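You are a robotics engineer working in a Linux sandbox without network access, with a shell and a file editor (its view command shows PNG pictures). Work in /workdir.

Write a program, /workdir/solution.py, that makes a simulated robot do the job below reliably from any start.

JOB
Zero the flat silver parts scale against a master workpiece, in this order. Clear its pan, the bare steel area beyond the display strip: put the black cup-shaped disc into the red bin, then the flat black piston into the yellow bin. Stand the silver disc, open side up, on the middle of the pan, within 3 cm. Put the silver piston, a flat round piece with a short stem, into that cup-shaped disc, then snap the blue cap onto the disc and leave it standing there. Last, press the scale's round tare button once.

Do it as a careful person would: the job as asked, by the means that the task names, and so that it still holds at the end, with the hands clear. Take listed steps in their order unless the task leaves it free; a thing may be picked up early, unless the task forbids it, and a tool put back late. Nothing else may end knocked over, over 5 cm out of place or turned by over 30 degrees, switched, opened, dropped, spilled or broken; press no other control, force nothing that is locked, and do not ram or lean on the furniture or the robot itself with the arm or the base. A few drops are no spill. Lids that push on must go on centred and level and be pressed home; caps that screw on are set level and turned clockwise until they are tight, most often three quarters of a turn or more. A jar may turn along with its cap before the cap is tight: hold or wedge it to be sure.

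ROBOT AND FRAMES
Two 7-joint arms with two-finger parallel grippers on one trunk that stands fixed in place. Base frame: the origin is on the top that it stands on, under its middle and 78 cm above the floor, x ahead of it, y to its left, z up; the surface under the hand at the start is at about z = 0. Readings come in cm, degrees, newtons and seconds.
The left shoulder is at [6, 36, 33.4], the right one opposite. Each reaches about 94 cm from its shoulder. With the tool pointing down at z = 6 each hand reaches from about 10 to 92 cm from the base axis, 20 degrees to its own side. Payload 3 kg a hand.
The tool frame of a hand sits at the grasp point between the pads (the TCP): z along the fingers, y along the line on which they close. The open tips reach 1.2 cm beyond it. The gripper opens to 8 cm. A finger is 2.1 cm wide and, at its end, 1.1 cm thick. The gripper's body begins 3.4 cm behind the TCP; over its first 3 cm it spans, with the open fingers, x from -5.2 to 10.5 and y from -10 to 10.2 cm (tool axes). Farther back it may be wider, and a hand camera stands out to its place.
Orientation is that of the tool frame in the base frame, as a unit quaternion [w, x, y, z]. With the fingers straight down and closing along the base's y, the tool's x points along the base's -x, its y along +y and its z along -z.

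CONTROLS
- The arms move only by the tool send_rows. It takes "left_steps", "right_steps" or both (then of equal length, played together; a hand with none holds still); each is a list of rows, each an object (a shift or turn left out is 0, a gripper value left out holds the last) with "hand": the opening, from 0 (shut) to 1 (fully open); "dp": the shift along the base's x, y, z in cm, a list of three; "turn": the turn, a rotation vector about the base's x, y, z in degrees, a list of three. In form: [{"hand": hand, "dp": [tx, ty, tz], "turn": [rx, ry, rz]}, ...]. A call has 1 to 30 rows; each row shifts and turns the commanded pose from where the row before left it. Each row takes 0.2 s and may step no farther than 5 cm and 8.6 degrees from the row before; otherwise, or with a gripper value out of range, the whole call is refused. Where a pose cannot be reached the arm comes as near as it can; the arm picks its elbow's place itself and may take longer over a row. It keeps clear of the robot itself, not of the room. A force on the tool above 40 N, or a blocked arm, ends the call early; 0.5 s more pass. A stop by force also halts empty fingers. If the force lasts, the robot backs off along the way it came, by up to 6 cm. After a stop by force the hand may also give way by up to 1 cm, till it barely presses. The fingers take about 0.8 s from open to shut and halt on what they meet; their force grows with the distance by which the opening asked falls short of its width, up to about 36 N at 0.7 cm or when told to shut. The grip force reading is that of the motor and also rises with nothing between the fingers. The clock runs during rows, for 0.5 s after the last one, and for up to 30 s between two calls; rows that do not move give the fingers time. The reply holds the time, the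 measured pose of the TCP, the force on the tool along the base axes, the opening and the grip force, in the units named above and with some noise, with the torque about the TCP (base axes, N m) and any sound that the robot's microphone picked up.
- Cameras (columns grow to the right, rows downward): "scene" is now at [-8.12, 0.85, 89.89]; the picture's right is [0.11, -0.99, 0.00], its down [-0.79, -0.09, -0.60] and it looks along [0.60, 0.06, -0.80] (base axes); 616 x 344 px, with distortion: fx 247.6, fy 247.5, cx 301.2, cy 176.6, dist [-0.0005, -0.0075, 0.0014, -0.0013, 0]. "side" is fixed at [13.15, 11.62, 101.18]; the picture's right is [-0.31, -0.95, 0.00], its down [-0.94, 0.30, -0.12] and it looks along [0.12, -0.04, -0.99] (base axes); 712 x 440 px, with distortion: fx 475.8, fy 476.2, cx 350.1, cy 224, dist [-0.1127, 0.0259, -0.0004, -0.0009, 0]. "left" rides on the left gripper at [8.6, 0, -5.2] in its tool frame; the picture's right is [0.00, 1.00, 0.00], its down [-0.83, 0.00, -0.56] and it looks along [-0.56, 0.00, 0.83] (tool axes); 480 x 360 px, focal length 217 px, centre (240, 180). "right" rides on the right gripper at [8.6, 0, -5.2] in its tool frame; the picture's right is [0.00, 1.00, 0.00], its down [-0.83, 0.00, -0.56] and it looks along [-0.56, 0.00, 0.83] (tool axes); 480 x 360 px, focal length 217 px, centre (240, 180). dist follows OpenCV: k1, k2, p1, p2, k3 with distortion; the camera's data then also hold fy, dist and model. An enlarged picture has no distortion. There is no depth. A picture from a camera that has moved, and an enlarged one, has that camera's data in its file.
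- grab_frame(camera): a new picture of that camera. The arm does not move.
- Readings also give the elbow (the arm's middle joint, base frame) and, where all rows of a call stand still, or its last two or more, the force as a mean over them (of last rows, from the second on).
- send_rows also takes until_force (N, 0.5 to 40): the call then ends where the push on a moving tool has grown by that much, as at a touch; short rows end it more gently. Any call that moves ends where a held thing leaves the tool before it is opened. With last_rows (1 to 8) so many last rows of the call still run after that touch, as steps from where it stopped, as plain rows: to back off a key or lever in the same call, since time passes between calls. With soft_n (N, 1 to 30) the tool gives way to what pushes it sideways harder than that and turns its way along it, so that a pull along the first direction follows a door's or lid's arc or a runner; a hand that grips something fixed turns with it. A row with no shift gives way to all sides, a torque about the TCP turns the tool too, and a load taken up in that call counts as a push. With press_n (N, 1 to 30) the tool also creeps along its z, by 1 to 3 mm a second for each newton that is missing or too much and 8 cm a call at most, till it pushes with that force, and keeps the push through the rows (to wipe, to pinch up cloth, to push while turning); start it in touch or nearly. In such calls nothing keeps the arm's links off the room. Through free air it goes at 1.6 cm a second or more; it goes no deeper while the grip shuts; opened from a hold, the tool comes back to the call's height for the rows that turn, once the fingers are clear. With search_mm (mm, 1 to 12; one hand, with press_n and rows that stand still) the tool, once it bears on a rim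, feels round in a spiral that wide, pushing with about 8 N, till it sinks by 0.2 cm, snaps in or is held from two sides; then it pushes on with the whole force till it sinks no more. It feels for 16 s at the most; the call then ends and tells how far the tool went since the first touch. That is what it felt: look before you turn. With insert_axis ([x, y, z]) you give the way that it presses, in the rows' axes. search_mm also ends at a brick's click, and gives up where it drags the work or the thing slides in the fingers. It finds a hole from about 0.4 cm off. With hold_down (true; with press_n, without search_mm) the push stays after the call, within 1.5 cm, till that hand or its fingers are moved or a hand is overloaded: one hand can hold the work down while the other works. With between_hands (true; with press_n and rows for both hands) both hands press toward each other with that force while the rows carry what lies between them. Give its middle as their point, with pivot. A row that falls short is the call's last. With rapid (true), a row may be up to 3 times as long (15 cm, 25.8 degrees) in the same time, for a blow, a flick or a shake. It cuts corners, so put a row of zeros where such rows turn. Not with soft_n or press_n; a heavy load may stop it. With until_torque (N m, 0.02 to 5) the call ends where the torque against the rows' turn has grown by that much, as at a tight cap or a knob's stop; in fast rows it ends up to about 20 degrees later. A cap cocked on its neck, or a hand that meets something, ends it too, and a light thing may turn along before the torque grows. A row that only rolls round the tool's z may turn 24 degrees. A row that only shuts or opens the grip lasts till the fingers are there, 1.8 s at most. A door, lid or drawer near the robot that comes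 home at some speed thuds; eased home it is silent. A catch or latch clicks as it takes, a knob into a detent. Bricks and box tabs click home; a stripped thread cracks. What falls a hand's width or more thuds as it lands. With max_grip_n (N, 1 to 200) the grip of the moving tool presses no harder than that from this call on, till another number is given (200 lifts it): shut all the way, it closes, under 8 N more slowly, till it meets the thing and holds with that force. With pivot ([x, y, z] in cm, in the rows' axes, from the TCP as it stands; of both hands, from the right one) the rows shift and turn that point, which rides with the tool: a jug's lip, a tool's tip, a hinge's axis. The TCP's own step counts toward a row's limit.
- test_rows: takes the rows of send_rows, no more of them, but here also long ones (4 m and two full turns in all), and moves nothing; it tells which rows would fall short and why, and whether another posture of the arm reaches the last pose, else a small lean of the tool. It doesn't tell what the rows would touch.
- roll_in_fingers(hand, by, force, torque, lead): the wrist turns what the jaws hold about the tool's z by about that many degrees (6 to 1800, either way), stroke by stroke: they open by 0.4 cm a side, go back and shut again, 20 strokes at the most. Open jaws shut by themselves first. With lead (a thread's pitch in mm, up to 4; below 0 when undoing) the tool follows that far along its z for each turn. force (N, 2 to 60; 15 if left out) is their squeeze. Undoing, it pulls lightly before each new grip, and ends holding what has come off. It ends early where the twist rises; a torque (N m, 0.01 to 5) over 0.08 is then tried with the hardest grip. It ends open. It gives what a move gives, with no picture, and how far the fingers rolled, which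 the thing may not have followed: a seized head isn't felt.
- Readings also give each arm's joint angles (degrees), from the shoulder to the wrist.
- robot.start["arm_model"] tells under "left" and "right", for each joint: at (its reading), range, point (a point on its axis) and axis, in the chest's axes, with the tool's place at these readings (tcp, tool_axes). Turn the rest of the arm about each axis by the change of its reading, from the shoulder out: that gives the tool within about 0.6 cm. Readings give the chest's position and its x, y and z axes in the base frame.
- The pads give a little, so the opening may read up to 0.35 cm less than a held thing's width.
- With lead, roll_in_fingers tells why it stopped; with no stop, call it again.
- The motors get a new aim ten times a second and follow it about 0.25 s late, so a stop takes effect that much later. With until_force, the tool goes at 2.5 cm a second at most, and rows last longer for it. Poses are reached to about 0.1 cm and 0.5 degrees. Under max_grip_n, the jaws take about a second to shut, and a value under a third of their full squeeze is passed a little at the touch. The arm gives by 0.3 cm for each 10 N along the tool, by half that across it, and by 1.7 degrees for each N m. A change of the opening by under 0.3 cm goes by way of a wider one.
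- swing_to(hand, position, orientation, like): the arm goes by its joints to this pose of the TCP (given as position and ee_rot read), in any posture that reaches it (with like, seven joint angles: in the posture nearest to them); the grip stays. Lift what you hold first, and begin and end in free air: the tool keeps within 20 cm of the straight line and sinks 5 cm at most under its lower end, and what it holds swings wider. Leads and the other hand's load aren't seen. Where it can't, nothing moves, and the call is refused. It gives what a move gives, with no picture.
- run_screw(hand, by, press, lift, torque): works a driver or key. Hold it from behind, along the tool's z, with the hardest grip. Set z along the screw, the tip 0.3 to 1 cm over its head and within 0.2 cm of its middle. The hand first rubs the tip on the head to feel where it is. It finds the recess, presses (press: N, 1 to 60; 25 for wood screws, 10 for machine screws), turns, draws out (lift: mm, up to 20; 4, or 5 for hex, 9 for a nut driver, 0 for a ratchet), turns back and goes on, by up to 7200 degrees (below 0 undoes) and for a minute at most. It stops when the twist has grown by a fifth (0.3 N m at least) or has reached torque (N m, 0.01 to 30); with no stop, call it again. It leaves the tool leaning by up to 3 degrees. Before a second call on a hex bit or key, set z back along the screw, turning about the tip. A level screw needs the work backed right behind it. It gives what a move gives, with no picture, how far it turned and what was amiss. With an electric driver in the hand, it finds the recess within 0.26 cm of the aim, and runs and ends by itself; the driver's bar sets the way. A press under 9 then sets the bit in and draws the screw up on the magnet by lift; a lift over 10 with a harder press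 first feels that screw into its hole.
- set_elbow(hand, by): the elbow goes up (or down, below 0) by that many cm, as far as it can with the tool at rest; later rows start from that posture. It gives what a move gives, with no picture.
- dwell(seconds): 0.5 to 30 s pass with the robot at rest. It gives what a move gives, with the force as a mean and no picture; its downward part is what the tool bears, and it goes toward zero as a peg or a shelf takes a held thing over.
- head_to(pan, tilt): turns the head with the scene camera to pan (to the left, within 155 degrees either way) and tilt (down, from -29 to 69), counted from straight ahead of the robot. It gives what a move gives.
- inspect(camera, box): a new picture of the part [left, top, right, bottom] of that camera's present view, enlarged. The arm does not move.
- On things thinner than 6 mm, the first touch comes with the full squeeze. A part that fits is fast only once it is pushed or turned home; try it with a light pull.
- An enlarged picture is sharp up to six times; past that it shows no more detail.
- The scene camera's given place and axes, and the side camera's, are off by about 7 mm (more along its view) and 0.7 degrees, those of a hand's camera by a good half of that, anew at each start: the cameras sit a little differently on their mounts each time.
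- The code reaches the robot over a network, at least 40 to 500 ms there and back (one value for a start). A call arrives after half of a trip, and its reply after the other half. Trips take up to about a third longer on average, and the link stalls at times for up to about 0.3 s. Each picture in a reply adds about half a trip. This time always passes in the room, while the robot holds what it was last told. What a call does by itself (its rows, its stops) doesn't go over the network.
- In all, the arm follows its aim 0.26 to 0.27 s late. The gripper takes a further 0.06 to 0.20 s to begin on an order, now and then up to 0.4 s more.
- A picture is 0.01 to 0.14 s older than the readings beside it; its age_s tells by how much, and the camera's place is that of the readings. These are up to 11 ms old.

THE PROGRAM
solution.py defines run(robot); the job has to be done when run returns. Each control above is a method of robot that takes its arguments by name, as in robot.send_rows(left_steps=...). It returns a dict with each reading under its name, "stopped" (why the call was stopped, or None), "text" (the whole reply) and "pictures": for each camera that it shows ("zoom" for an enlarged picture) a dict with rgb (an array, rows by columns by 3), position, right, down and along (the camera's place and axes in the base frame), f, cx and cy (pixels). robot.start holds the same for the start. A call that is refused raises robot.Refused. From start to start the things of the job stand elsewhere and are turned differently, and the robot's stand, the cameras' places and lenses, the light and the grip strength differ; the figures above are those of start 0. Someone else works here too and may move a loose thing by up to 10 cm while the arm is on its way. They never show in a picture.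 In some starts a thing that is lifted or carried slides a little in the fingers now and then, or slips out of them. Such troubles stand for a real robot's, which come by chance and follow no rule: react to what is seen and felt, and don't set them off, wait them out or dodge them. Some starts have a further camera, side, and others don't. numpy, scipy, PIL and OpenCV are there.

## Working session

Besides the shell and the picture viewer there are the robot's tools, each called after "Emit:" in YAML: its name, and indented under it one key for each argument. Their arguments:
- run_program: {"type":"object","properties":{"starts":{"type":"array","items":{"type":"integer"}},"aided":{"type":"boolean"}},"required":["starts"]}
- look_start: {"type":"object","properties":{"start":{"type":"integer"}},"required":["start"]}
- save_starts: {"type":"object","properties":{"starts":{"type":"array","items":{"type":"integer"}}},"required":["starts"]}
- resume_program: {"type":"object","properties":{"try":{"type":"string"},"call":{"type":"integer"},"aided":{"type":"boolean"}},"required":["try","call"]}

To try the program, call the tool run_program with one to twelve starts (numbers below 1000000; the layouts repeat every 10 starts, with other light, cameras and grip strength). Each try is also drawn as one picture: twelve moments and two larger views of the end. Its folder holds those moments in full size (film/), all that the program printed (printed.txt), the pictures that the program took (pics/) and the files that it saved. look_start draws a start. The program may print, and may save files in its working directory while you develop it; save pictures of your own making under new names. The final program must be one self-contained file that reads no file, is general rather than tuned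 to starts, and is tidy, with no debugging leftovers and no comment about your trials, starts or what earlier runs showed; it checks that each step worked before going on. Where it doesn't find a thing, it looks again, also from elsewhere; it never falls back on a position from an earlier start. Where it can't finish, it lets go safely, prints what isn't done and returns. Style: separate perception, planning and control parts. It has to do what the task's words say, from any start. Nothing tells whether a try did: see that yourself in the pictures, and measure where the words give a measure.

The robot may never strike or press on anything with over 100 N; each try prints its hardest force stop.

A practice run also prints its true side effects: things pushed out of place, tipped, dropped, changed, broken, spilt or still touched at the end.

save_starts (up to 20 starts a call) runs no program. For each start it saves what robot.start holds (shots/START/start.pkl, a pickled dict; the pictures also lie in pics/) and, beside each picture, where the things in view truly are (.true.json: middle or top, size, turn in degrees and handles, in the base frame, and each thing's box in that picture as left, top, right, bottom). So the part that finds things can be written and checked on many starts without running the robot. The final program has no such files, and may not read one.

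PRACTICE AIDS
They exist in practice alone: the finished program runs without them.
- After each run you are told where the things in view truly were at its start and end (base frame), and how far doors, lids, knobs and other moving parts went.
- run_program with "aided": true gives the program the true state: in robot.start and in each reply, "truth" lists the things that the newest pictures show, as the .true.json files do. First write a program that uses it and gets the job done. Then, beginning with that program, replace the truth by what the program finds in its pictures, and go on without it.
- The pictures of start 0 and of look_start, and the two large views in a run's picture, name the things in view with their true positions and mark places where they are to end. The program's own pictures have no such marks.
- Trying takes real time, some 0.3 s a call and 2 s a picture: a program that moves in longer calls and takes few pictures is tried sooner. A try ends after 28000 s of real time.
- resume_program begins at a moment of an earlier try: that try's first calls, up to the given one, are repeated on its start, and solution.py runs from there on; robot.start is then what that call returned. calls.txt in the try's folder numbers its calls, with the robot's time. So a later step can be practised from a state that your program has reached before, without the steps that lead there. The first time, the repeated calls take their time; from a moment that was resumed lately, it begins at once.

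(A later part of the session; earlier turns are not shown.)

Emit:
run_program:
  starts: [179,180,181,182,183,184,185,186,187,188,189,190]

```text
start 179: the program ran to its end; ended at 453 s after 234 calls; force stops 0; side effects: none; picture: runs/068_start179/film.png
truly, at the start (base frame, cm): disc middle [30.7, -10.6, 2.9], turned 72.0 degrees; rejects bin middle [32.4, 23.5, 2.5], turned 101.0 degrees; piston middle [29.7, -3.0, 2.6], turned 47.0 degrees; pistons bin middle [37.8, -38.9, 2.5], turned -180.0 degrees; disc middle [29.2, 9.7, 1.3], turned -141.0 degrees; parts scale pan top [28.3, -7.9, 1.8], turned -90.0 degrees; piston middle [44.6, 0.3, 0.8], turned -21.0 degrees; parts scale tare button middle [20.3, -13.1, 1.9], slid to -0.0 (shut 0.0, open 0.2); disc middle [51.4, 6.1, 16.1], turned 0.0 degrees; pallet plate middle [54.5, -0.2, 13.0], turned 0.0 degrees; emergency stop middle [44.0, 34.9, 8.1], slid to 0.0 (shut 0.0, open 0.8); conveyor stop button middle [38.2, 34.9, 6.0], slid to -0.0 (shut 0.0, open 0.4); conveyor start button middle [38.2, 38.8, 6.0], slid to -0.0 (shut 0.0, open 0.4); belt speed dial middle [39.1, 43.5, 6.4], turned to 0.0 degrees (shut -45.0, open 45.0); main switch middle [44.6, 50.3, 6.4], turned to 90.0 degrees (shut 0.0, open 90.0); cap middle [37.0, -19.9, 0.4], turned 0.0 degrees
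truly, at the end (base frame, cm): disc middle [32.7, 22.7, 1.4], turned 70.0 degrees; rejects bin middle [32.4, 23.5, 2.5], turned 101.0 degrees; piston middle [40.1, -40.0, 1.1], turned -4.0 degrees; pistons bin middle [37.8, -38.9, 2.5], turned -179.0 degrees; disc middle [28.5, -8.1, 3.1], turned -140.0 degrees; parts scale pan top [28.3, -7.9, 1.8], turned -90.0 degrees; piston middle [28.5, -8.2, 3.1], turned -51.0 degrees; parts scale tare button middle [20.3, -13.1, 1.9], slid to -0.0 (shut 0.0, open 0.2); pallet gate middle [42.1, 60.0, 13.5], slid to 0.0 (shut 0.0, open 2.4); press lever middle [38.5, 85.5, 32.0], turned to -0.0 degrees (shut 0.0, open 90.0); destination switch middle [39.3, 50.3, 6.4], turned to -45.0 degrees (shut -45.0, open 45.0); main switch middle [44.6, 50.3, 6.4], turned to 90.0 degrees (shut 0.0, open 90.0); belt speed dial middle [39.1, 43.5, 6.4], turned to 0.0 degrees (shut -45.0, open 45.0); press ram middle [35.0, 90.0, 19.5], slid to 0.0 (shut 0.0, open 6.6); conveyor start button middle [38.2, 38.8, 6.0], slid to -0.0 (shut 0.0, open 0.4); emergency stop middle [44.0, 34.9, 8.1], slid to 0.0 (shut 0.0, open 0.8)
truly, parts that move: parts scale tare button slides from 0 (shut) to 2 (open) mm: -0 at the start, -0 to -0 on the way, -0 at the end; emergency stop slides from 0 (shut) to 8 (open) mm: 0 at the start, 0 to 0 on the way, 0 at the end; conveyor stop button slides from 0 (shut) to 4 (open) mm: -0 at the start, -0 to -0 on the way, -0 at the end; conveyor start button slides from 0 (shut) to 4 (open) mm: -0 at the start, -0 to -0 on the way, -0 at the end; belt speed dial turns from -45 (shut) to 45 (open) degrees: 0 at the start, 0 to 0 on the way, 0 at the end; main switch turns from 0 (shut) to 90 (open) degrees: 90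 at the start, 90 to 90 on the way, 90 at the end; destination switch turns from -45 (shut) to 45 (open) degrees: -45 at the start, -45 to -45 on the way, -45 at the end; pallet gate slides from 0 (shut) to 24 (open) mm: 0 at the start, 0 to 0 on the way, 0 at the end
Setback: the silver disc slipped out of the fingers.
Done.

start 180: the program ran to its end; ended at 314 s after 196 calls; force stops 0; side effects: none; picture: runs/068_start180/film.png
truly, at the start (base frame, cm): disc middle [30.8, 6.7, 2.9], turned -151.0 degrees; rejects bin middle [39.5, 31.0, 2.5], turned -84.0 degrees; piston middle [36.3, 13.3, 2.6], turned -117.0 degrees; pistons bin middle [49.5, -13.6, 2.5], turned 88.0 degrees; disc middle [25.3, 22.3, 1.3], turned 169.0 degrees; parts scale pan top [33.3, 10.2, 1.8], turned -90.0 degrees; piston middle [48.0, 10.4, 0.8], turned -123.0 degrees; parts scale tare button middle [25.3, 5.0, 1.9], slid to -0.0 (shut 0.0, open 0.2); pallet plate middle [59.5, 9.8, 13.0], turned 0.0 degrees; disc middle [56.4, 16.1, 16.1], turned 0.0 degrees; emergency stop middle [49.0, 44.9, 8.1], slid to 0.0 (shut 0.0, open 0.8); conveyor stop button middle [43.2, 44.9, 6.0], slid to -0.0 (shut 0.0, open 0.4); conveyor start button middle [43.2, 48.8, 6.0], slid to -0.0 (shut 0.0, open 0.4); belt speed dial middle [44.1, 53.5, 6.4], turned to 0.0 degrees (shut -45.0, open 45.0); destination switch middle [44.3, 60.3, 6.4], turned to -45.0 degrees (shut -45.0, open 45.0); pallet gate middle [47.1, 70.0, 13.5], slid to 0.0 (shut 0.0, open 2.4)
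truly, at the end (base frame, cm): disc middle [39.1, 30.6, 1.4], turned 179.0 degrees; rejects bin middle [39.5, 31.0, 2.5], turned -84.0 degrees; piston middle [49.2, -13.4, 1.1], turned -146.0 degrees; pistons bin middle [49.5, -13.6, 2.5], turned 88.0 degrees; disc middle [33.4, 10.1, 3.1], turned 177.0 degrees; parts scale pan top [33.3, 10.2, 1.8], turned -90.0 degrees; piston middle [33.4, 10.1, 3.1], turned -122.0 degrees; parts scale tare button middle [25.3, 5.0, 1.9], slid to -0.0 (shut 0.0, open 0.2); pallet gate middle [47.1, 70.0, 13.5], slid to 0.0 (shut 0.0, open 2.4); belt speed dial middle [44.1, 53.5, 6.4], turned to 0.0 degrees (shut -45.0, open 45.0); destination switch middle [44.3, 60.3, 6.4], turned to -45.0 degrees (shut -45.0, open 45.0); conveyor start button middle [43.2, 48.8, 6.0], slid to -0.0 (shut 0.0, open 0.4); main switch middle [49.6, 60.3, 6.4], turned to 90.0 degrees (shut 0.0, open 90.0); emergency stop middle [49.0, 44.9, 8.1], slid to 0.0 (shut 0.0, open 0.8); conveyor stop button middle [43.2, 44.9, 6.0], slid to -0.0 (shut 0.0, open 0.4); press lever middle [43.5, 95.5, 32.0], turned to -0.0 degrees (shut 0.0, open 90.0)
truly, parts that move: parts scale tare button slides from 0 (shut) to 2 (open) mm: -0 at the start, -0 to -0 on the way, -0 at the end; emergency stop slides from 0 (shut) to 8 (open) mm: 0 at the start, 0 to 0 on the way, 0 at the end; conveyor stop button slides from 0 (shut) to 4 (open) mm: -0 at the start, -0 to -0 on the way, -0 at the end; conveyor start button slides from 0 (shut) to 4 (open) mm: -0 at the start, -0 to -0 on the way, -0 at the end; belt speed dial turns from -45 (shut) to 45 (open) degrees: 0 at the start, 0 to 0 on the way, 0 at the end; destination switch turns from -45 (shut) to 45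 (open) degrees: -45 at the start, -45 to -45 on the way, -45 at the end; pallet gate slides from 0 (shut) to 24 (open) mm: 0 at the start, 0 to 0 on the way, 0 at the end; main switch turns from 0 (shut) to 90 (open) degrees: 90 at the start, 90 to 90 on the way, 90 at the end
Done.

start 181: the program ran to its end; ended at 477 s after 215 calls; force stops 0; side effects: none; picture: runs/068_start181/film.png
truly, at the start (base frame, cm): disc middle [26.0, -6.3, 2.9], turned 133.0 degrees; rejects bin middle [30.3, 30.7, 2.5], turned 11.0 degrees; piston middle [30.8, 4.4, 2.6], turned 67.0 degrees; pistons bin middle [35.9, -24.0, 2.5], turned -4.0 degrees; disc middle [24.5, 16.5, 1.3], turned -167.0 degrees; parts scale pan top [28.3, -0.5, 1.8], turned -90.0 degrees; piston middle [39.4, 4.1, 0.8], turned -43.0 degrees; parts scale tare button middle [20.3, -5.7, 1.9], slid to -0.0 (shut 0.0, open 0.2); disc middle [51.4, 16.1, 16.1], turned 0.0 degrees; emergency stop middle [44.0, 44.9, 8.1], slid to 0.0 (shut 0.0, open 0.8); pallet plate middle [54.5, 9.8, 13.0], turned 0.0 degrees; conveyor stop button middle [38.2, 44.9, 6.0], slid to -0.0 (shut 0.0, open 0.4); conveyor start button middle [38.2, 48.8, 6.0], slid to -0.0 (shut 0.0, open 0.4); cap middle [37.0, -12.5, 0.4], turned 0.0 degrees; belt speed dial middle [39.1, 53.5, 6.4], turned to 0.0 degrees (shut -45.0, open 45.0); main switch middle [44.6, 60.3, 6.4], turned to 90.0 degrees (shut 0.0, open 90.0)
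truly, at the end (base frame, cm): disc middle [29.9, 29.5, 1.4], turned 163.0 degrees; rejects bin middle [30.3, 30.7, 2.5], turned 11.0 degrees; piston middle [35.8, -24.7, 1.1], turned 57.0 degrees; pistons bin middle [35.9, -24.0, 2.5], turned -4.0 degrees; disc middle [27.9, -0.8, 3.1], turned -158.0 degrees; parts scale pan top [28.3, -0.5, 1.8], turned -90.0 degrees; piston middle [27.9, -0.7, 3.1], turned -38.0 degrees; parts scale tare button middle [20.3, -5.7, 1.9], slid to -0.0 (shut 0.0, open 0.2); pallet gate middle [42.1, 70.0, 13.5], slid to 0.0 (shut 0.0, open 2.4); belt speed dial middle [39.1, 53.5, 6.4], turned to 0.0 degrees (shut -45.0, open 45.0); destination switch middle [39.3, 60.3, 6.4], turned to -45.0 degrees (shut -45.0, open 45.0); conveyor start button middle [38.2, 48.8, 6.0], slid to -0.0 (shut 0.0, open 0.4); main switch middle [44.6, 60.3, 6.4], turned to 90.0 degrees (shut 0.0, open 90.0); emergency stop middle [44.0, 44.9, 8.1], slid to 0.0 (shut 0.0, open 0.8); conveyor stop button middle [38.2, 44.9, 6.0], slid to -0.0 (shut 0.0, open 0.4); disc tray middle [21.5, 60.0, 0.8], turned 0.0 degrees
truly, parts that move: parts scale tare button slides from 0 (shut) to 2 (open) mm: -0 at the start, -0 to -0 on the way, -0 at the end; emergency stop slides from 0 (shut) to 8 (open) mm: 0 at the start, 0 to 0 on the way, 0 at the end; conveyor stop button slides from 0 (shut) to 4 (open) mm: -0 at the start, -0 to -0 on the way, -0 at the end; conveyor start button slides from 0 (shut) to 4 (open) mm: -0 at the start, -0 to -0 on the way, -0 at the end; belt speed dial turns from -45 (shut) to 45 (open) degrees: 0 at the start, 0 to 0 on the way, 0 at the end; main switch turns from 0 (shut) to 90 (open) degrees: 90 at the start, 90 to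 90 on the way, 90 at the end; pallet gate slides from 0 (shut) to 24 (open) mm: 0 at the start, 0 to 0 on the way, 0 at the end; destination switch turns from -45 (shut) to 45 (open) degrees: -45 at the start, -45 to -45 on the way, -45 at the end
Done.

start 182: the program ran to its end; ended at 414 s after 232 calls; force stops 0; side effects: none; picture: runs/068_start182/film.png
truly, at the start (base frame, cm): disc middle [26.4, -9.1, 2.9], turned 82.0 degrees; rejects bin middle [28.5, 18.9, 2.5], turned -75.0 degrees; piston middle [24.3, -2.6, 2.6], turned -93.0 degrees; pistons bin middle [39.5, -29.2, 2.5], turned 172.0 degrees; disc middle [15.5, 9.5, 1.3], turned 166.0 degrees; parts scale pan top [23.3, -4.8, 1.8], turned -90.0 degrees; piston middle [35.5, -1.4, 0.8], turned -10.0 degrees; parts scale tare button middle [15.3, -10.0, 1.9], slid to -0.0 (shut 0.0, open 0.2); disc middle [46.4, 11.1, 16.1], turned 0.0 degrees; pallet plate middle [49.5, 4.8, 13.0], turned 0.0 degrees; emergency stop middle [39.0, 39.9, 8.1], slid to 0.0 (shut 0.0, open 0.8); conveyor stop button middle [33.2, 39.9, 6.0], slid to -0.0 (shut 0.0, open 0.4); cap middle [32.0, -16.8, 0.4], turned 0.0 degrees; conveyor start button middle [33.2, 43.8, 6.0], slid to -0.0 (shut 0.0, open 0.4)
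truly, at the end (base frame, cm): disc middle [28.8, 18.7, 1.4], turned 51.0 degrees; rejects bin middle [28.5, 18.9, 2.5], turned -75.0 degrees; piston middle [39.5, -29.3, 1.1], turned -90.0 degrees; pistons bin middle [39.5, -29.2, 2.5], turned 172.0 degrees; disc middle [23.3, -4.7, 3.1], turned 169.0 degrees; parts scale pan top [23.3, -4.8, 1.8], turned -90.0 degrees; piston middle [23.3, -4.7, 3.1], turned 29.0 degrees; parts scale tare button middle [15.3, -10.0, 1.9], slid to -0.0 (shut 0.0, open 0.2); pallet gate middle [37.1, 65.0, 13.5], slid to 0.0 (shut 0.0, open 2.4); destination switch middle [34.3, 55.3, 6.4], turned to -45.0 degrees (shut -45.0, open 45.0); main switch middle [39.6, 55.3, 6.4], turned to 90.0 degrees (shut 0.0, open 90.0); belt speed dial middle [34.1, 48.5, 6.4], turned to 0.0 degrees (shut -45.0, open 45.0); emergency stop middle [39.0, 39.9, 8.1], slid to 0.0 (shut 0.0, open 0.8); conveyor start button middle [33.2, 43.8, 6.0], slid to -0.0 (shut 0.0, open 0.4); conveyor stop button middle [33.2, 39.9, 6.0], slid to -0.0 (shut 0.0, open 0.4); measure button middle [23.6, 76.0, 2.7], slid to -0.0 (shut 0.0, open 0.4)
truly, parts that move: parts scale tare button slides from 0 (shut) to 2 (open) mm: -0 at the start, -0 to -0 on the way, -0 at the end; emergency stop slides from 0 (shut) to 8 (open) mm: 0 at the start, 0 to 0 on the way, 0 at the end; conveyor stop button slides from 0 (shut) to 4 (open) mm: -0 at the start, -0 to -0 on the way, -0 at the end; conveyor start button slides from 0 (shut) to 4 (open) mm: -0 at the start, -0 to -0 on the way, -0 at the end; pallet gate slides from 0 (shut) to 24 (open) mm: 0 at the start, 0 to 0 on the way, 0 at the end; destination switch turns from -45 (shut) to 45 (open) degrees: -45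 at the start, -45 to -45 on the way, -45 at the end; main switch turns from 0 (shut) to 90 (open) degrees: 90 at the start, 90 to 90 on the way, 90 at the end; belt speed dial turns from -45 (shut) to 45 (open) degrees: 0 at the start, 0 to 0 on the way, 0 at the end
Done.

start 183: the program ran to its end; ended at 295 s after 181 calls; force stops 0; side effects: none; picture: runs/068_start183/film.png
truly, at the start (base frame, cm): disc middle [25.1, 2.6, 2.9], turned -81.0 degrees; rejects bin middle [26.4, 27.0, 2.5], turned -171.0 degrees; piston middle [23.5, 10.1, 2.6], turned 99.0 degrees; pistons bin middle [40.6, -28.5, 2.5], turned 78.0 degrees; disc middle [17.5, 17.0, 1.3], turned 0.0 degrees; parts scale pan top [20.8, 6.1, 1.8], turned -90.0 degrees; piston middle [36.9, 4.2, 0.8], turned -70.0 degrees; parts scale tare button middle [12.8, 0.9, 1.9], slid to -0.0 (shut 0.0, open 0.2); disc middle [46.4, 16.1, 16.1], turned 0.0 degrees; emergency stop middle [39.0, 44.9, 8.1], slid to 0.0 (shut 0.0, open 0.8); pallet plate middle [49.5, 9.8, 13.0], turned 0.0 degrees; conveyor stop button middle [33.2, 44.9, 6.0], slid to -0.0 (shut 0.0, open 0.4); conveyor start button middle [33.2, 48.8, 6.0], slid to -0.0 (shut 0.0, open 0.4); belt speed dial middle [34.1, 53.5, 6.4], turned to 0.0 degrees (shut -45.0, open 45.0); main switch middle [39.6, 60.3, 6.4], turned to 90.0 degrees (shut 0.0, open 90.0); destination switch middle [34.3, 60.3, 6.4], turned to -45.0 degrees (shut -45.0, open 45.0)
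truly, at the end (base frame, cm): disc middle [26.4, 27.1, 1.4], turned -40.0 degrees; rejects bin middle [26.4, 27.0, 2.5], turned -171.0 degrees; piston middle [41.0, -26.8, 1.1], turned 49.0 degrees; pistons bin middle [40.6, -28.5, 2.5], turned 77.0 degrees; disc middle [21.2, 6.4, 3.1], turned 1.0 degrees; parts scale pan top [20.8, 6.1, 1.8], turned -90.0 degrees; piston middle [21.1, 6.5, 3.1], turned -58.0 degrees; parts scale tare button middle [12.8, 0.9, 1.9], slid to -0.0 (shut 0.0, open 0.2); pallet gate middle [37.1, 70.0, 13.5], slid to 0.0 (shut 0.0, open 2.4); destination switch middle [34.3, 60.3, 6.4], turned to -45.0 degrees (shut -45.0, open 45.0); belt speed dial middle [34.1, 53.5, 6.4], turned to 0.0 degrees (shut -45.0, open 45.0); main switch middle [39.6, 60.3, 6.4], turned to 90.0 degrees (shut 0.0, open 90.0); emergency stop middle [39.0, 44.9, 8.1], slid to 0.0 (shut 0.0, open 0.8); conveyor start button middle [33.2, 48.8, 6.0], slid to -0.0 (shut 0.0, open 0.4); conveyor stop button middle [33.2, 44.9, 6.0], slid to -0.0 (shut 0.0, open 0.4)
truly, parts that move: parts scale tare button slides from 0 (shut) to 2 (open) mm: -0 at the start, -0 to -0 on the way, -0 at the end; emergency stop slides from 0 (shut) to 8 (open) mm: 0 at the start, 0 to 0 on the way, 0 at the end; conveyor stop button slides from 0 (shut) to 4 (open) mm: -0 at the start, -0 to -0 on the way, -0 at the end; conveyor start button slides from 0 (shut) to 4 (open) mm: -0 at the start, -0 to -0 on the way, -0 at the end; belt speed dial turns from -45 (shut) to 45 (open) degrees: 0 at the start, 0 to 0 on the way, 0 at the end; main switch turns from 0 (shut) to 90 (open) degrees: 90 at the start, 90 to 90 on the way, 90 at the end; destination switch turns from -45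 (shut) to 45 (open) degrees: -45 at the start, -45 to -45 on the way, -45 at the end; pallet gate slides from 0 (shut) to 24 (open) mm: 0 at the start, 0 to 0 on the way, 0 at the end
Done.

start 184: the program ran to its end; ended at 318 s after 203 calls; force stops 0; side effects: none; picture: runs/068_start184/film.png
truly, at the start (base frame, cm): disc middle [21.8, 0.5, 2.9], turned -160.0 degrees; rejects bin middle [32.3, 23.0, 2.5], turned -165.0 degrees; piston middle [18.1, 7.2, 2.6], turned 32.0 degrees; pistons bin middle [38.4, -29.0, 2.5], turned -23.0 degrees; disc middle [16.5, 18.2, 1.3], turned -55.0 degrees; parts scale pan top [23.3, 5.5, 1.8], turned -90.0 degrees; piston middle [35.9, 7.1, 0.8], turned -166.0 degrees; parts scale tare button middle [15.3, 0.3, 1.9], slid to -0.0 (shut 0.0, open 0.2); pallet plate middle [49.5, 4.8, 13.0], turned 0.0 degrees; emergency stop middle [39.0, 39.9, 8.1], slid to 0.0 (shut 0.0, open 0.8); disc middle [46.4, 11.1, 16.1], turned 0.0 degrees; conveyor stop button middle [33.2, 39.9, 6.0], slid to -0.0 (shut 0.0, open 0.4); conveyor start button middle [33.2, 43.8, 6.0], slid to -0.0 (shut 0.0, open 0.4); belt speed dial middle [34.1, 48.5, 6.4], turned to 0.0 degrees (shut -45.0, open 45.0); main switch middle [39.6, 55.3, 6.4], turned to 90.0 degrees (shut 0.0, open 90.0); destination switch middle [34.3, 55.3, 6.4], turned to -45.0 degrees (shut -45.0, open 45.0)
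truly, at the end (base frame, cm): disc middle [32.3, 22.6, 1.4], turned -146.0 degrees; rejects bin middle [32.3, 23.0, 2.5], turned -165.0 degrees; piston middle [38.0, -30.5, 1.1], turned 1.0 degrees; pistons bin middle [38.4, -29.0, 2.5], turned -23.0 degrees; disc middle [23.0, 5.2, 3.1], turned -59.0 degrees; parts scale pan top [23.3, 5.5, 1.8], turned -90.0 degrees; piston middle [23.0, 5.2, 3.1], turned -135.0 degrees; parts scale tare button middle [15.3, 0.3, 1.9], slid to -0.0 (shut 0.0, open 0.2); pallet gate middle [37.1, 65.0, 13.5], slid to 0.0 (shut 0.0, open 2.4); press lever middle [33.5, 90.5, 32.0], turned to -0.0 degrees (shut 0.0, open 90.0); destination switch middle [34.3, 55.3, 6.4], turned to -45.0 degrees (shut -45.0, open 45.0); main switch middle [39.6, 55.3, 6.4], turned to 90.0 degrees (shut 0.0, open 90.0); belt speed dial middle [34.1, 48.5, 6.4], turned to 0.0 degrees (shut -45.0, open 45.0); emergency stop middle [39.0, 39.9, 8.1], slid to 0.0 (shut 0.0, open 0.8); conveyor start button middle [33.2, 43.8, 6.0], slid to -0.0 (shut 0.0, open 0.4); conveyor stop button middle [33.2, 39.9, 6.0], slid to -0.0 (shut 0.0, open 0.4)
truly, parts that move: parts scale tare button slides from 0 (shut) to 2 (open) mm: -0 at the start, -0 to -0 on the way, -0 at the end; emergency stop slides from 0 (shut) to 8 (open) mm: 0 at the start, 0 to 0 on the way, 0 at the end; conveyor stop button slides from 0 (shut) to 4 (open) mm: -0 at the start, -0 to -0 on the way, -0 at the end; conveyor start button slides from 0 (shut) to 4 (open) mm: -0 at the start, -0 to -0 on the way, -0 at the end; belt speed dial turns from -45 (shut) to 45 (open) degrees: 0 at the start, 0 to 0 on the way, 0 at the end; main switch turns from 0 (shut) to 90 (open) degrees: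 90 at the start, 90 to 90 on the way, 90 at the end; destination switch turns from -45 (shut) to 45 (open) degrees: -45 at the start, -45 to -45 on the way, -45 at the end; pallet gate slides from 0 (shut) to 24 (open) mm: 0 at the start, 0 to 0 on the way, 0 at the end
Setback: the silver disc slipped out of the fingers.
Done.

start 185: the program ran to its end; ended at 387 s after 226 calls; force stops 0; side effects: none; picture: runs/068_start185/film.png
truly, at the start (base frame, cm): disc middle [31.8, -8.2, 2.9], turned 38.0 degrees; rejects bin middle [29.0, 24.2, 2.5], turned -152.0 degrees; piston middle [26.2, 0.4, 2.6], turned -75.0 degrees; pistons bin middle [37.3, -34.8, 2.5], turned -7.0 degrees; disc middle [13.9, 10.1, 1.3], turned 53.0 degrees; parts scale pan top [28.3, -2.8, 1.8], turned -90.0 degrees; piston middle [39.3, 8.5, 0.8], turned 19.0 degrees; parts scale tare button middle [20.3, -8.0, 1.9], slid to -0.0 (shut 0.0, open 0.2); disc middle [51.4, 11.1, 16.1], turned 0.0 degrees; emergency stop middle [44.0, 39.9, 8.1], slid to 0.0 (shut 0.0, open 0.8); pallet plate middle [54.5, 4.8, 13.0], turned 0.0 degrees; conveyor stop button middle [38.2, 39.9, 6.0], slid to -0.0 (shut 0.0, open 0.4); conveyor start button middle [38.2, 43.8, 6.0], slid to -0.0 (shut 0.0, open 0.4); belt speed dial middle [39.1, 48.5, 6.4], turned to 0.0 degrees (shut -45.0, open 45.0); main switch middle [44.6, 55.3, 6.4], turned to 90.0 degrees (shut 0.0, open 90.0); destination switch middle [39.3, 55.3, 6.4], turned to -45.0 degrees (shut -45.0, open 45.0)
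truly, at the end (base frame, cm): disc middle [29.6, 24.6, 1.4], turned 88.0 degrees; rejects bin middle [29.0, 24.2, 2.5], turned -152.0 degrees; piston middle [39.3, -34.5, 1.1], turned -95.0 degrees; pistons bin middle [37.3, -34.8, 2.5], turned -7.0 degrees; disc middle [28.0, -2.9, 3.1], turned 49.0 degrees; parts scale pan top [28.3, -2.8, 1.8], turned -90.0 degrees; piston middle [27.9, -2.9, 3.1], turned 19.0 degrees; parts scale tare button middle [20.3, -8.0, 1.9], slid to -0.0 (shut 0.0, open 0.2); pallet gate middle [42.1, 65.0, 13.5], slid to 0.0 (shut 0.0, open 2.4); destination switch middle [39.3, 55.3, 6.4], turned to -45.0 degrees (shut -45.0, open 45.0); belt speed dial middle [39.1, 48.5, 6.4], turned to 0.0 degrees (shut -45.0, open 45.0); main switch middle [44.6, 55.3, 6.4], turned to 90.0 degrees (shut 0.0, open 90.0); conveyor start button middle [38.2, 43.8, 6.0], slid to -0.0 (shut 0.0, open 0.4); emergency stop middle [44.0, 39.9, 8.1], slid to 0.0 (shut 0.0, open 0.8); conveyor stop button middle [38.2, 39.9, 6.0], slid to -0.0 (shut 0.0, open 0.4); disc tray middle [21.5, 55.0, 0.8], turned 0.0 degrees
truly, parts that move: parts scale tare button slides from 0 (shut) to 2 (open) mm: -0 at the start, -0 to -0 on the way, -0 at the end; emergency stop slides from 0 (shut) to 8 (open) mm: 0 at the start, 0 to 0 on the way, 0 at the end; conveyor stop button slides from 0 (shut) to 4 (open) mm: -0 at the start, -0 to -0 on the way, -0 at the end; conveyor start button slides from 0 (shut) to 4 (open) mm: -0 at the start, -0 to -0 on the way, -0 at the end; belt speed dial turns from -45 (shut) to 45 (open) degrees: 0 at the start, 0 to 0 on the way, 0 at the end; main switch turns from 0 (shut) to 90 (open) degrees: 90 at the start, 90 to 90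 on the way, 90 at the end; destination switch turns from -45 (shut) to 45 (open) degrees: -45 at the start, -45 to -45 on the way, -45 at the end; pallet gate slides from 0 (shut) to 24 (open) mm: 0 at the start, 0 to 0 on the way, 0 at the end
Setback: the silver disc was not where it had been seen.
Done.

start 186: the program ran to its end; ended at 301 s after 179 calls; force stops 1, the hardest at 40 N; side effects: none; picture: runs/068_start186/film.png
truly, at the start (base frame, cm): disc middle [26.9, 1.2, 2.9], turned -35.0 degrees; rejects bin middle [38.2, 29.2, 2.5], turned -23.0 degrees; piston middle [35.4, 6.0, 2.6], turned 106.0 degrees; pistons bin middle [41.5, -18.4, 2.5], turned 107.0 degrees; disc middle [19.7, 17.7, 1.3], turned -88.0 degrees; parts scale pan top [31.8, 6.1, 1.8], turned -90.0 degrees; piston middle [40.5, 10.0, 0.8], turned 0.0 degrees; parts scale tare button middle [23.8, 0.9, 1.9], slid to -0.0 (shut 0.0, open 0.2); disc middle [46.4, 16.1, 16.1], turned 0.0 degrees; pallet plate middle [49.5, 9.8, 13.0], turned 0.0 degrees; emergency stop middle [39.0, 44.9, 8.1], slid to 0.0 (shut 0.0, open 0.8); cap middle [40.5, -6.0, 0.4], turned 0.0 degrees; conveyor stop button middle [33.2, 44.9, 6.0], slid to -0.0 (shut 0.0, open 0.4); conveyor start button middle [33.2, 48.8, 6.0], slid to -0.0 (shut 0.0, open 0.4); belt speed dial middle [34.1, 53.5, 6.4], turned to 0.0 degrees (shut -45.0, open 45.0); main switch middle [39.6, 60.3, 6.4], turned to 90.0 degrees (shut 0.0, open 90.0)
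truly, at the end (base frame, cm): disc middle [38.9, 29.0, 1.4], turned -5.0 degrees; rejects bin middle [38.2, 29.2, 2.5], turned -23.0 degrees; piston middle [41.9, -18.0, 1.1], turned 107.0 degrees; pistons bin middle [41.5, -18.4, 2.5], turned 107.0 degrees; disc middle [31.6, 6.6, 3.1], turned -88.0 degrees; parts scale pan top [31.4, 6.1, 1.8], turned -93.0 degrees; piston middle [31.6, 6.6, 3.1], turned -3.0 degrees; parts scale tare button middle [23.1, 1.4, 1.9], slid to -0.0 (shut 0.0, open 0.2); pallet gate middle [37.1, 70.0, 13.5], slid to 0.0 (shut 0.0, open 2.4); destination switch middle [34.3, 60.3, 6.4], turned to -45.0 degrees (shut -45.0, open 45.0); belt speed dial middle [34.1, 53.5, 6.4], turned to 0.0 degrees (shut -45.0, open 45.0); main switch middle [39.6, 60.3, 6.4], turned to 90.0 degrees (shut 0.0, open 90.0); emergency stop middle [39.0, 44.9, 8.1], slid to 0.0 (shut 0.0, open 0.8); conveyor start button middle [33.2, 48.8, 6.0], slid to -0.0 (shut 0.0, open 0.4); conveyor stop button middle [33.2, 44.9, 6.0], slid to -0.0 (shut 0.0, open 0.4); press lever middle [33.5, 95.5, 32.0], turned to -0.0 degrees (shut 0.0, open 90.0)
truly, parts that move: parts scale tare button slides from 0 (shut) to 2 (open) mm: -0 at the start, -0 to 0.7 on the way, -0 at the end; emergency stop slides from 0 (shut) to 8 (open) mm: 0 at the start, 0 to 0 on the way, 0 at the end; conveyor stop button slides from 0 (shut) to 4 (open) mm: -0 at the start, -0 to -0 on the way, -0 at the end; conveyor start button slides from 0 (shut) to 4 (open) mm: -0 at the start, -0 to -0 on the way, -0 at the end; belt speed dial turns from -45 (shut) to 45 (open) degrees: 0 at the start, 0 to 0 on the way, 0 at the end; main switch turns from 0 (shut) to 90 (open) degrees: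 90 at the start, 90 to 90 on the way, 90 at the end; pallet gate slides from 0 (shut) to 24 (open) mm: 0 at the start, 0 to 0 on the way, 0 at the end; destination switch turns from -45 (shut) to 45 (open) degrees: -45 at the start, -45 to -45 on the way, -45 at the end
Done.

start 187: the program ran to its end; ended at 398 s after 193 calls; force stops 0; side effects: none; picture: runs/068_start187/film.png
truly, at the start (base frame, cm): disc middle [40.8, 1.3, 2.9], turned -11.0 degrees; rejects bin middle [38.3, 28.0, 2.5], turned 21.0 degrees; piston middle [37.0, 6.8, 2.6], turned -168.0 degrees; pistons bin middle [47.9, -24.4, 2.5], turned 166.0 degrees; disc middle [34.9, 14.4, 1.3], turned 76.0 degrees; parts scale pan top [36.7, 1.1, 1.8], turned -90.0 degrees; piston middle [47.3, 9.6, 0.8], turned 2.0 degrees; parts scale tare button middle [28.7, -4.1, 1.9], slid to -0.0 (shut 0.0, open 0.2); emergency stop middle [49.0, 39.9, 8.1], slid to 0.0 (shut 0.0, open 0.8); conveyor stop button middle [43.2, 39.9, 6.0], slid to -0.0 (shut 0.0, open 0.4); pallet plate middle [59.5, 4.8, 13.0], turned 0.0 degrees; conveyor start button middle [43.2, 43.8, 6.0], slid to -0.0 (shut 0.0, open 0.4); disc middle [56.4, 11.1, 16.1], turned 0.0 degrees; belt speed dial middle [44.1, 48.5, 6.4], turned to 0.0 degrees (shut -45.0, open 45.0); cap middle [45.4, -11.0, 0.4], turned 0.0 degrees; main switch middle [49.6, 55.3, 6.4], turned to 90.0 degrees (shut 0.0, open 90.0)
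truly, at the end (base frame, cm): disc middle [38.7, 28.0, 1.4], turned 9.0 degrees; rejects bin middle [38.3, 28.0, 2.5], turned 21.0 degrees; piston middle [48.4, -24.2, 1.1], turned -169.0 degrees; pistons bin middle [47.9, -24.4, 2.5], turned 166.0 degrees; disc middle [37.3, 0.6, 3.1], turned 77.0 degrees; parts scale pan top [36.7, 1.1, 1.8], turned -90.0 degrees; piston middle [37.3, 0.6, 3.1], turned 2.0 degrees; parts scale tare button middle [28.7, -4.1, 1.9], slid to -0.0 (shut 0.0, open 0.2); pallet gate middle [47.1, 65.0, 13.5], slid to 0.0 (shut 0.0, open 2.4); press lever middle [43.5, 90.5, 32.0], turned to -0.0 degrees (shut 0.0, open 90.0); destination switch middle [44.3, 55.3, 6.4], turned to -45.0 degrees (shut -45.0, open 45.0); belt speed dial middle [44.1, 48.5, 6.4], turned to 0.0 degrees (shut -45.0, open 45.0); main switch middle [49.6, 55.3, 6.4], turned to 90.0 degrees (shut 0.0, open 90.0); conveyor start button middle [43.2, 43.8, 6.0], slid to -0.0 (shut 0.0, open 0.4); emergency stop middle [49.0, 39.9, 8.1], slid to 0.0 (shut 0.0, open 0.8); conveyor stop button middle [43.2, 39.9, 6.0], slid to -0.0 (shut 0.0, open 0.4)
truly, parts that move: parts scale tare button slides from 0 (shut) to 2 (open) mm: -0 at the start, -0 to -0 on the way, -0 at the end; emergency stop slides from 0 (shut) to 8 (open) mm: 0 at the start, 0 to 0 on the way, 0 at the end; conveyor stop button slides from 0 (shut) to 4 (open) mm: -0 at the start, -0 to -0 on the way, -0 at the end; conveyor start button slides from 0 (shut) to 4 (open) mm: -0 at the start, -0 to -0 on the way, -0 at the end; belt speed dial turns from -45 (shut) to 45 (open) degrees: 0 at the start, 0 to 0 on the way, 0 at the end; main switch turns from 0 (shut) to 90 (open) degrees: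 90 at the start, 90 to 90 on the way, 90 at the end; destination switch turns from -45 (shut) to 45 (open) degrees: -45 at the start, -45 to -45 on the way, -45 at the end; pallet gate slides from 0 (shut) to 24 (open) mm: 0 at the start, 0 to 0 on the way, 0 at the end
Done.

start 188: the program ran to its end; ended at 431 s after 256 calls; force stops 0; side effects: none; picture: runs/068_start188/film.png
truly, at the start (base frame, cm): disc middle [22.1, -13.1, 2.9], turned 97.0 degrees; rejects bin middle [23.7, 18.7, 2.5], turned -157.0 degrees; piston middle [23.3, -4.4, 2.6], turned 0.0 degrees; pistons bin middle [27.2, -35.9, 2.5], turned -140.0 degrees; disc middle [14.9, 6.4, 1.3], turned 97.0 degrees; parts scale pan top [23.3, -7.9, 1.8], turned -90.0 degrees; piston middle [39.8, 0.6, 0.8], turned 28.0 degrees; parts scale tare button middle [15.3, -13.1, 1.9], slid to -0.0 (shut 0.0, open 0.2); pallet plate middle [49.5, 4.8, 13.0], turned 0.0 degrees; disc middle [46.4, 11.1, 16.1], turned 0.0 degrees; cap middle [32.0, -20.0, 0.4], turned 0.0 degrees; emergency stop middle [39.0, 39.9, 8.1], slid to 0.0 (shut 0.0, open 0.8)
truly, at the end (base frame, cm): disc middle [24.1, 18.0, 1.4], turned 146.0 degrees; rejects bin middle [23.7, 18.7, 2.5], turned -157.0 degrees; piston middle [28.9, -34.7, 1.1], turned -16.0 degrees; pistons bin middle [27.2, -35.9, 2.5], turned -140.0 degrees; disc middle [23.3, -7.8, 3.1], turned 87.0 degrees; parts scale pan top [23.3, -7.9, 1.8], turned -90.0 degrees; piston middle [23.3, -7.8, 3.1], turned 27.0 degrees; parts scale tare button middle [15.3, -13.1, 1.9], slid to -0.0 (shut 0.0, open 0.2); pallet gate middle [37.1, 65.0, 13.5], slid to 0.0 (shut 0.0, open 2.4); press lever middle [33.5, 90.5,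 32.0], turned to -0.0 degrees (shut 0.0, open 90.0); destination switch middle [34.3, 55.3, 6.4], turned to -45.0 degrees (shut -45.0, open 45.0); main switch middle [39.6, 55.3, 6.4], turned to 90.0 degrees (shut 0.0, open 90.0); belt speed dial middle [34.1, 48.5, 6.4], turned to 0.0 degrees (shut -45.0, open 45.0); emergency stop middle [39.0, 39.9, 8.1], slid to 0.0 (shut 0.0, open 0.8); conveyor start button middle [33.2, 43.8, 6.0], slid to -0.0 (shut 0.0, open 0.4); conveyor stop button middle [33.2, 39.9, 6.0], slid to -0.0 (shut 0.0, open 0.4)
truly, parts that move: parts scale tare button slides from 0 (shut) to 2 (open) mm: -0 at the start, -0 to -0 on the way, -0 at the end; emergency stop slides from 0 (shut) to 8 (open) mm: 0 at the start, 0 to 0 on the way, 0 at the end; destination switch turns from -45 (shut) to 45 (open) degrees: -45 at the start, -45 to -45 on the way, -45 at the end; main switch turns from 0 (shut) to 90 (open) degrees: 90 at the start, 90 to 90 on the way, 90 at the end; belt speed dial turns from -45 (shut) to 45 (open) degrees: 0 at the start, 0 to 0 on the way, 0 at the end; conveyor start button slides from 0 (shut) to 4 (open) mm: -0 at the start, -0 to -0 on the way, -0 at the end; conveyor stop button slides from 0 (shut) to 4 (open) mm: -0 at the start, -0 to -0 on the way, -0 at the end; press ram slides from 0 (shut) to 66 (open) mm: 0 at the start, 0 to 0 on the way, 0 at the end
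Setback: the black disc slipped out of the fingers.
Setback: the black disc slipped out of the fingers.
Setback: the black piston was no longer under the fingers.
Done.

start 189: the program ran to its end; ended at 460 s after 229 calls; force stops 0; side effects: none; picture: runs/068_start189/film.png
truly, at the start (base frame, cm): disc middle [30.7, -10.6, 2.9], turned 72.0 degrees; rejects bin middle [32.4, 23.5, 2.5], turned 101.0 degrees; piston middle [29.7, -3.0, 2.6], turned 47.0 degrees; pistons bin middle [37.8, -38.9, 2.5], turned -180.0 degrees; disc middle [29.2, 9.7, 1.3], turned -141.0 degrees; parts scale pan top [28.3, -7.9, 1.8], turned -90.0 degrees; piston middle [44.6, 0.3, 0.8], turned -21.0 degrees; parts scale tare button middle [20.3, -13.1, 1.9], slid to -0.0 (shut 0.0, open 0.2); disc middle [51.4, 6.1, 16.1], turned 0.0 degrees; pallet plate middle [54.5, -0.2, 13.0], turned 0.0 degrees; emergency stop middle [44.0, 34.9, 8.1], slid to 0.0 (shut 0.0, open 0.8); conveyor stop button middle [38.2, 34.9, 6.0], slid to -0.0 (shut 0.0, open 0.4); conveyor start button middle [38.2, 38.8, 6.0], slid to -0.0 (shut 0.0, open 0.4); cap middle [37.0, -19.9, 0.4], turned 0.0 degrees; belt speed dial middle [39.1, 43.5, 6.4], turned to 0.0 degrees (shut -45.0, open 45.0)
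truly, at the end (base frame, cm): disc middle [32.2, 23.4, 1.4], turned 53.0 degrees; rejects bin middle [32.4, 23.5, 2.5], turned 101.0 degrees; piston middle [38.9, -38.4, 1.1], turned -13.0 degrees; pistons bin middle [37.8, -38.9, 2.5], turned -180.0 degrees; disc middle [28.4, -7.7, 3.1], turned -139.0 degrees; parts scale pan top [28.3, -7.9, 1.8], turned -90.0 degrees; piston middle [28.3, -7.7, 3.1], turned -52.0 degrees; parts scale tare button middle [20.3, -13.1, 1.9], slid to -0.0 (shut 0.0, open 0.2); pallet gate middle [42.1, 60.0, 13.5], slid to 0.0 (shut 0.0, open 2.4); destination switch middle [39.3, 50.3, 6.4], turned to -45.0 degrees (shut -45.0, open 45.0); main switch middle [44.6, 50.3, 6.4], turned to 90.0 degrees (shut 0.0, open 90.0); belt speed dial middle [39.1, 43.5, 6.4], turned to 0.0 degrees (shut -45.0, open 45.0); conveyor start button middle [38.2, 38.8, 6.0], slid to -0.0 (shut 0.0, open 0.4); emergency stop middle [44.0, 34.9, 8.1], slid to 0.0 (shut 0.0, open 0.8); measure button middle [28.6, 71.0, 2.7], slid to -0.0 (shut 0.0, open 0.4); conveyor stop button middle [38.2, 34.9, 6.0], slid to -0.0 (shut 0.0, open 0.4)
truly, parts that move: parts scale tare button slides from 0 (shut) to 2 (open) mm: -0 at the start, -0 to -0 on the way, -0 at the end; emergency stop slides from 0 (shut) to 8 (open) mm: 0 at the start, 0 to 0 on the way, 0 at the end; conveyor stop button slides from 0 (shut) to 4 (open) mm: -0 at the start, -0 to -0 on the way, -0 at the end; conveyor start button slides from 0 (shut) to 4 (open) mm: -0 at the start, -0 to -0 on the way, -0 at the end; belt speed dial turns from -45 (shut) to 45 (open) degrees: 0 at the start, 0 to 0 on the way, 0 at the end; pallet gate slides from 0 (shut) to 24 (open) mm: 0 at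 the start, 0 to 0 on the way, 0 at the end; destination switch turns from -45 (shut) to 45 (open) degrees: -45 at the start, -45 to -45 on the way, -45 at the end; main switch turns from 0 (shut) to 90 (open) degrees: 90 at the start, 90 to 90 on the way, 90 at the end
Setback: the silver disc was not where it had been seen.
Setback: the black piston slipped out of the fingers.
Done.

start 190: the program ran to its end; ended at 382 s after 200 calls; force stops 0; side effects: none; picture: runs/068_start190/film.png
truly, at the start (base frame, cm): disc middle [30.8, 6.7, 2.9], turned -151.0 degrees; rejects bin middle [39.5, 31.0, 2.5], turned -84.0 degrees; piston middle [36.3, 13.3, 2.6], turned -117.0 degrees; pistons bin middle [49.5, -13.6, 2.5], turned 88.0 degrees; disc middle [25.3, 22.3, 1.3], turned 169.0 degrees; parts scale pan top [33.3, 10.2, 1.8], turned -90.0 degrees; piston middle [48.0, 10.4, 0.8], turned -123.0 degrees; parts scale tare button middle [25.3, 5.0, 1.9], slid to -0.0 (shut 0.0, open 0.2); emergency stop middle [49.0, 44.9, 8.1], slid to 0.0 (shut 0.0, open 0.8); pallet plate middle [59.5, 9.8, 13.0], turned 0.0 degrees; disc middle [56.4, 16.1, 16.1], turned 0.0 degrees; conveyor stop button middle [43.2, 44.9, 6.0], slid to -0.0 (shut 0.0, open 0.4); conveyor start button middle [43.2, 48.8, 6.0], slid to -0.0 (shut 0.0, open 0.4); belt speed dial middle [44.1, 53.5, 6.4], turned to 0.0 degrees (shut -45.0, open 45.0); main switch middle [49.6, 60.3, 6.4], turned to 90.0 degrees (shut 0.0, open 90.0); destination switch middle [44.3, 60.3, 6.4], turned to -45.0 degrees (shut -45.0, open 45.0)
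truly, at the end (base frame, cm): disc middle [39.6, 31.8, 1.4], turned 179.0 degrees; rejects bin middle [39.5, 31.1, 2.5], turned -84.0 degrees; piston middle [49.9, -13.4, 1.1], turned -146.0 degrees; pistons bin middle [49.5, -13.6, 2.5], turned 88.0 degrees; disc middle [33.4, 10.8, 3.1], turned 177.0 degrees; parts scale pan top [33.3, 10.2, 1.8], turned -90.0 degrees; piston middle [33.5, 10.7, 3.1], turned -123.0 degrees; parts scale tare button middle [25.3, 5.0, 1.9], slid to -0.0 (shut 0.0, open 0.2); pallet gate middle [47.1, 70.0, 13.5], slid to 0.0 (shut 0.0, open 2.4); belt speed dial middle [44.1, 53.5, 6.4], turned to 0.0 degrees (shut -45.0, open 45.0); destination switch middle [44.3, 60.3, 6.4], turned to -45.0 degrees (shut -45.0, open 45.0); conveyor start button middle [43.2, 48.8, 6.0], slid to -0.0 (shut 0.0, open 0.4); main switch middle [49.6, 60.3, 6.4], turned to 90.0 degrees (shut 0.0, open 90.0); emergency stop middle [49.0, 44.9, 8.1], slid to 0.0 (shut 0.0, open 0.8); conveyor stop button middle [43.2, 44.9, 6.0], slid to -0.0 (shut 0.0, open 0.4); press lever middle [43.5, 95.5, 32.0], turned to -0.0 degrees (shut 0.0, open 90.0)
truly, parts that move: parts scale tare button slides from 0 (shut) to 2 (open) mm: -0 at the start, -0 to -0 on the way, -0 at the end; emergency stop slides from 0 (shut) to 8 (open) mm: 0 at the start, 0 to 0 on the way, 0 at the end; conveyor stop button slides from 0 (shut) to 4 (open) mm: -0 at the start, -0 to -0 on the way, -0 at the end; conveyor start button slides from 0 (shut) to 4 (open) mm: -0 at the start, -0 to -0 on the way, -0 at the end; belt speed dial turns from -45 (shut) to 45 (open) degrees: 0 at the start, 0 to 0 on the way, 0 at the end; main switch turns from 0 (shut) to 90 (open) degrees: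 90 at the start, 90 to 90 on the way, 90 at the end; destination switch turns from -45 (shut) to 45 (open) degrees: -45 at the start, -45 to -45 on the way, -45 at the end; pallet gate slides from 0 (shut) to 24 (open) mm: 0 at the start, 0 to 0 on the way, 0 at the end
Setback: the silver disc was no longer under the fingers.
Done.
```

```bash
cd /workdir && f=runs/068_start186; tail -45 $f/log.txt | cut -c1-260; tail -32 $f/calls.txt; grep -h raised runs/068_start*/log.txt
```

```text
gripped blue cap 3.86 [0.04 0.05 0.03]
J right [37, 20, 19, 138, -17, 24, -20] [32.1, 5.8, 7.8]
load blue cap [ 0.05  0.01 -0.04] 0.4 0.62
cup [-0.04   0.017 -0.   ] 0.48
J right [41, 23, 16, 132, -21, 36, -16] [32.2, 5.6, 6.6]
J right [38, 24, 18, 136, -20, 22, -18] [32.0, 6.3, 5.5]
entry blue cap -10 [-0.04  0.38 -0.34] stopped in row 24 
J right [38, 24, 18, 136, -20, 21, -18] [32.0, 6.3, 5.4]
J right [36, 20, 21, 138, -16, 25, -20] [31.9, 6.2, 8.4]
J right [32, 11, 25, 138, -9, 32, -25] [32.1, 6.2, 13.8]
on disc blue cap [-0.01 -0.04 -0.3 ] 0.7 0.69
J right [32, 11, 25, 138, -9, 32, -25] [32.1, 6.2, 13.8]
J right [38, 12, 20, 138, -8, 30, 14] [32.1, 6.0, 12.9]
J right [38, 12, 20, 138, -8, 30, 14] [32.1, 6.0, 12.9]
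J right [41, 22, 15, 137, -16, 22, 20] [32.0, 6.1, 6.4]
J right [42, 23, 14, 137, -16, 22, 20] [32.0, 6.2, 5.9]
pressed 16 [ 0.03  0.12 -0.01] [0.0, -0.5, 2.3] ['heard: snap']
J right [39, 18, 17, 138, -12, 25, 17] [32.0, 6.0, 8.9]
J right [39, 18, 18, 138, -12, 25, 17] [32.0, 6.0, 8.9]
J right [37, 11, 20, 138, -7, 31, 14] [32.0, 6.1, 13.7]
sight capped disc [32.01  6.12  1.8 ] -> [31.99  6.21  1.84] 0.69
follow red (38.1,29.3,339) 0.41 0.0
scale (29.9,6.1,0) 0.57 0.57
on pan capped disc 0.33
J right [37, 11, 20, 138, -7, 31, 14] [32.0, 6.1, 13.7]
J right [39, 6, 24, 154, -7, 20, 10] [23.9, 0.9, 10.2]
sight tare button [23.7  0.9  1.8] -> [23.75  0.88  1.69] 0.78
J right [39, 6, 24, 154, -7, 20, 10] [23.9, 0.9, 10.2]
J right [45, 17, 15, 152, -21, 12, 20] [23.5, 0.8, 4.4]
J right [46, 18, 14, 152, -22, 11, 20] [23.8, 0.7, 3.9]
J right [47, 20, 12, 151, -24, 10, 21] [23.8, 0.7, 3.1]
TEXT stopped in row 20 (right hand): the force on the tool passed its limit at 40 N (the readings are from after the stop); the commanded pose is now the measured one ['heard: click'] [23.81  0.72  3.07] 0.74
tare stopped in row 20 (right hand): the force on the tool passed its limit at 40 N (the readings are from after the stop); the commanded pose is now the measured one ['heard: click'] [ 0.09 -0.1  -0.18]
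J right [42, 14, 18, 153, -18, 14, 17] [23.8, 0.9, 6.2]
J right [42, 14, 18, 153, -18, 14, 17] [23.8, 0.9, 6.2]
J right [35, 11, 22, 139, -8, 31, 4] [32.0, 6.1, 13.8]
sight capped disc [32.01  6.22  1.8 ] -> [31.61  6.45  1.87] 0.68
follow red (40.3,31.0,73) 0.94 0.0
scale (29.6,6.1,-3) 0.59 0.59
on pan capped disc 0.51
J right [40, 6, 27, 145, -6, 30, 12] [23.5, 6.5, 13.8]
follow red (37.9,29.4,339) 1.0 0.0
scale (29.6,6.2,-3) 0.6 0.6
J right [6, -27, -4, 148, -2, 59, -6] [45.1, -34.5, 31.6]
J right [-14, -41, -18, 141, -12, 78, -6] [34.0, -56.9, 42.0]
148 247.4 s test_rows
149 250.6 s send_rows
150 252.5 s send_rows
151 254.7 s send_rows
152 258.0 s send_rows
153 259.5 s send_rows
154 260.9 s send_rows
155 261.0 s test_rows
156 263.6 s send_rows
157 263.7 s inspect
158 263.9 s grab_frame
159 266.0 s send_rows
160 266.0 s test_rows
161 269.4 s send_rows
162 269.5 s inspect
163 271.6 s send_rows
164 273.6 s send_rows
165 274.8 s send_rows
166 279.5 s send_rows
167 281.1 s send_rows
168 282.8 s send_rows
169 282.9 s test_rows
170 286.7 s send_rows
171 286.8 s inspect
172 287.0 s grab_frame
173 287.3 s test_rows
174 290.5 s send_rows
175 290.5 s grab_frame
176 290.8 s inspect
177 290.9 s test_rows
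178 297.5 s send_rows
179 300.9 s send_rows
raised 0.12 [-0.13  0.07  0.02]
raised 0.06 [0.05 0.04 0.06]
raised 0.08 [-0.11  0.01  0.04]
raised 0.19 [0.12 0.02 0.04]
raised 0.19 [-0.01  0.04 -0.01]
raised 0.08 [-0.15  0.06  0.05]
raised 0.29 [-0.21  0.12  0.09]
raised 0.22 [0.08 0.03 0.05]
raised 0.09 [-0.07  0.1   0.03]
raised 0.07 [ 0.02 -0.05  0.03]
raised 0.06 [0.14 0.04 0.04]
raised 0.09 [ 0.03 -0.03  0.1 ]
raised 0.12 [ 0.09  0.   -0.03]
raised 0.08 [0.03 0.05 0.03]
raised 0.08 [-0.03 -0.01  0.01]
```

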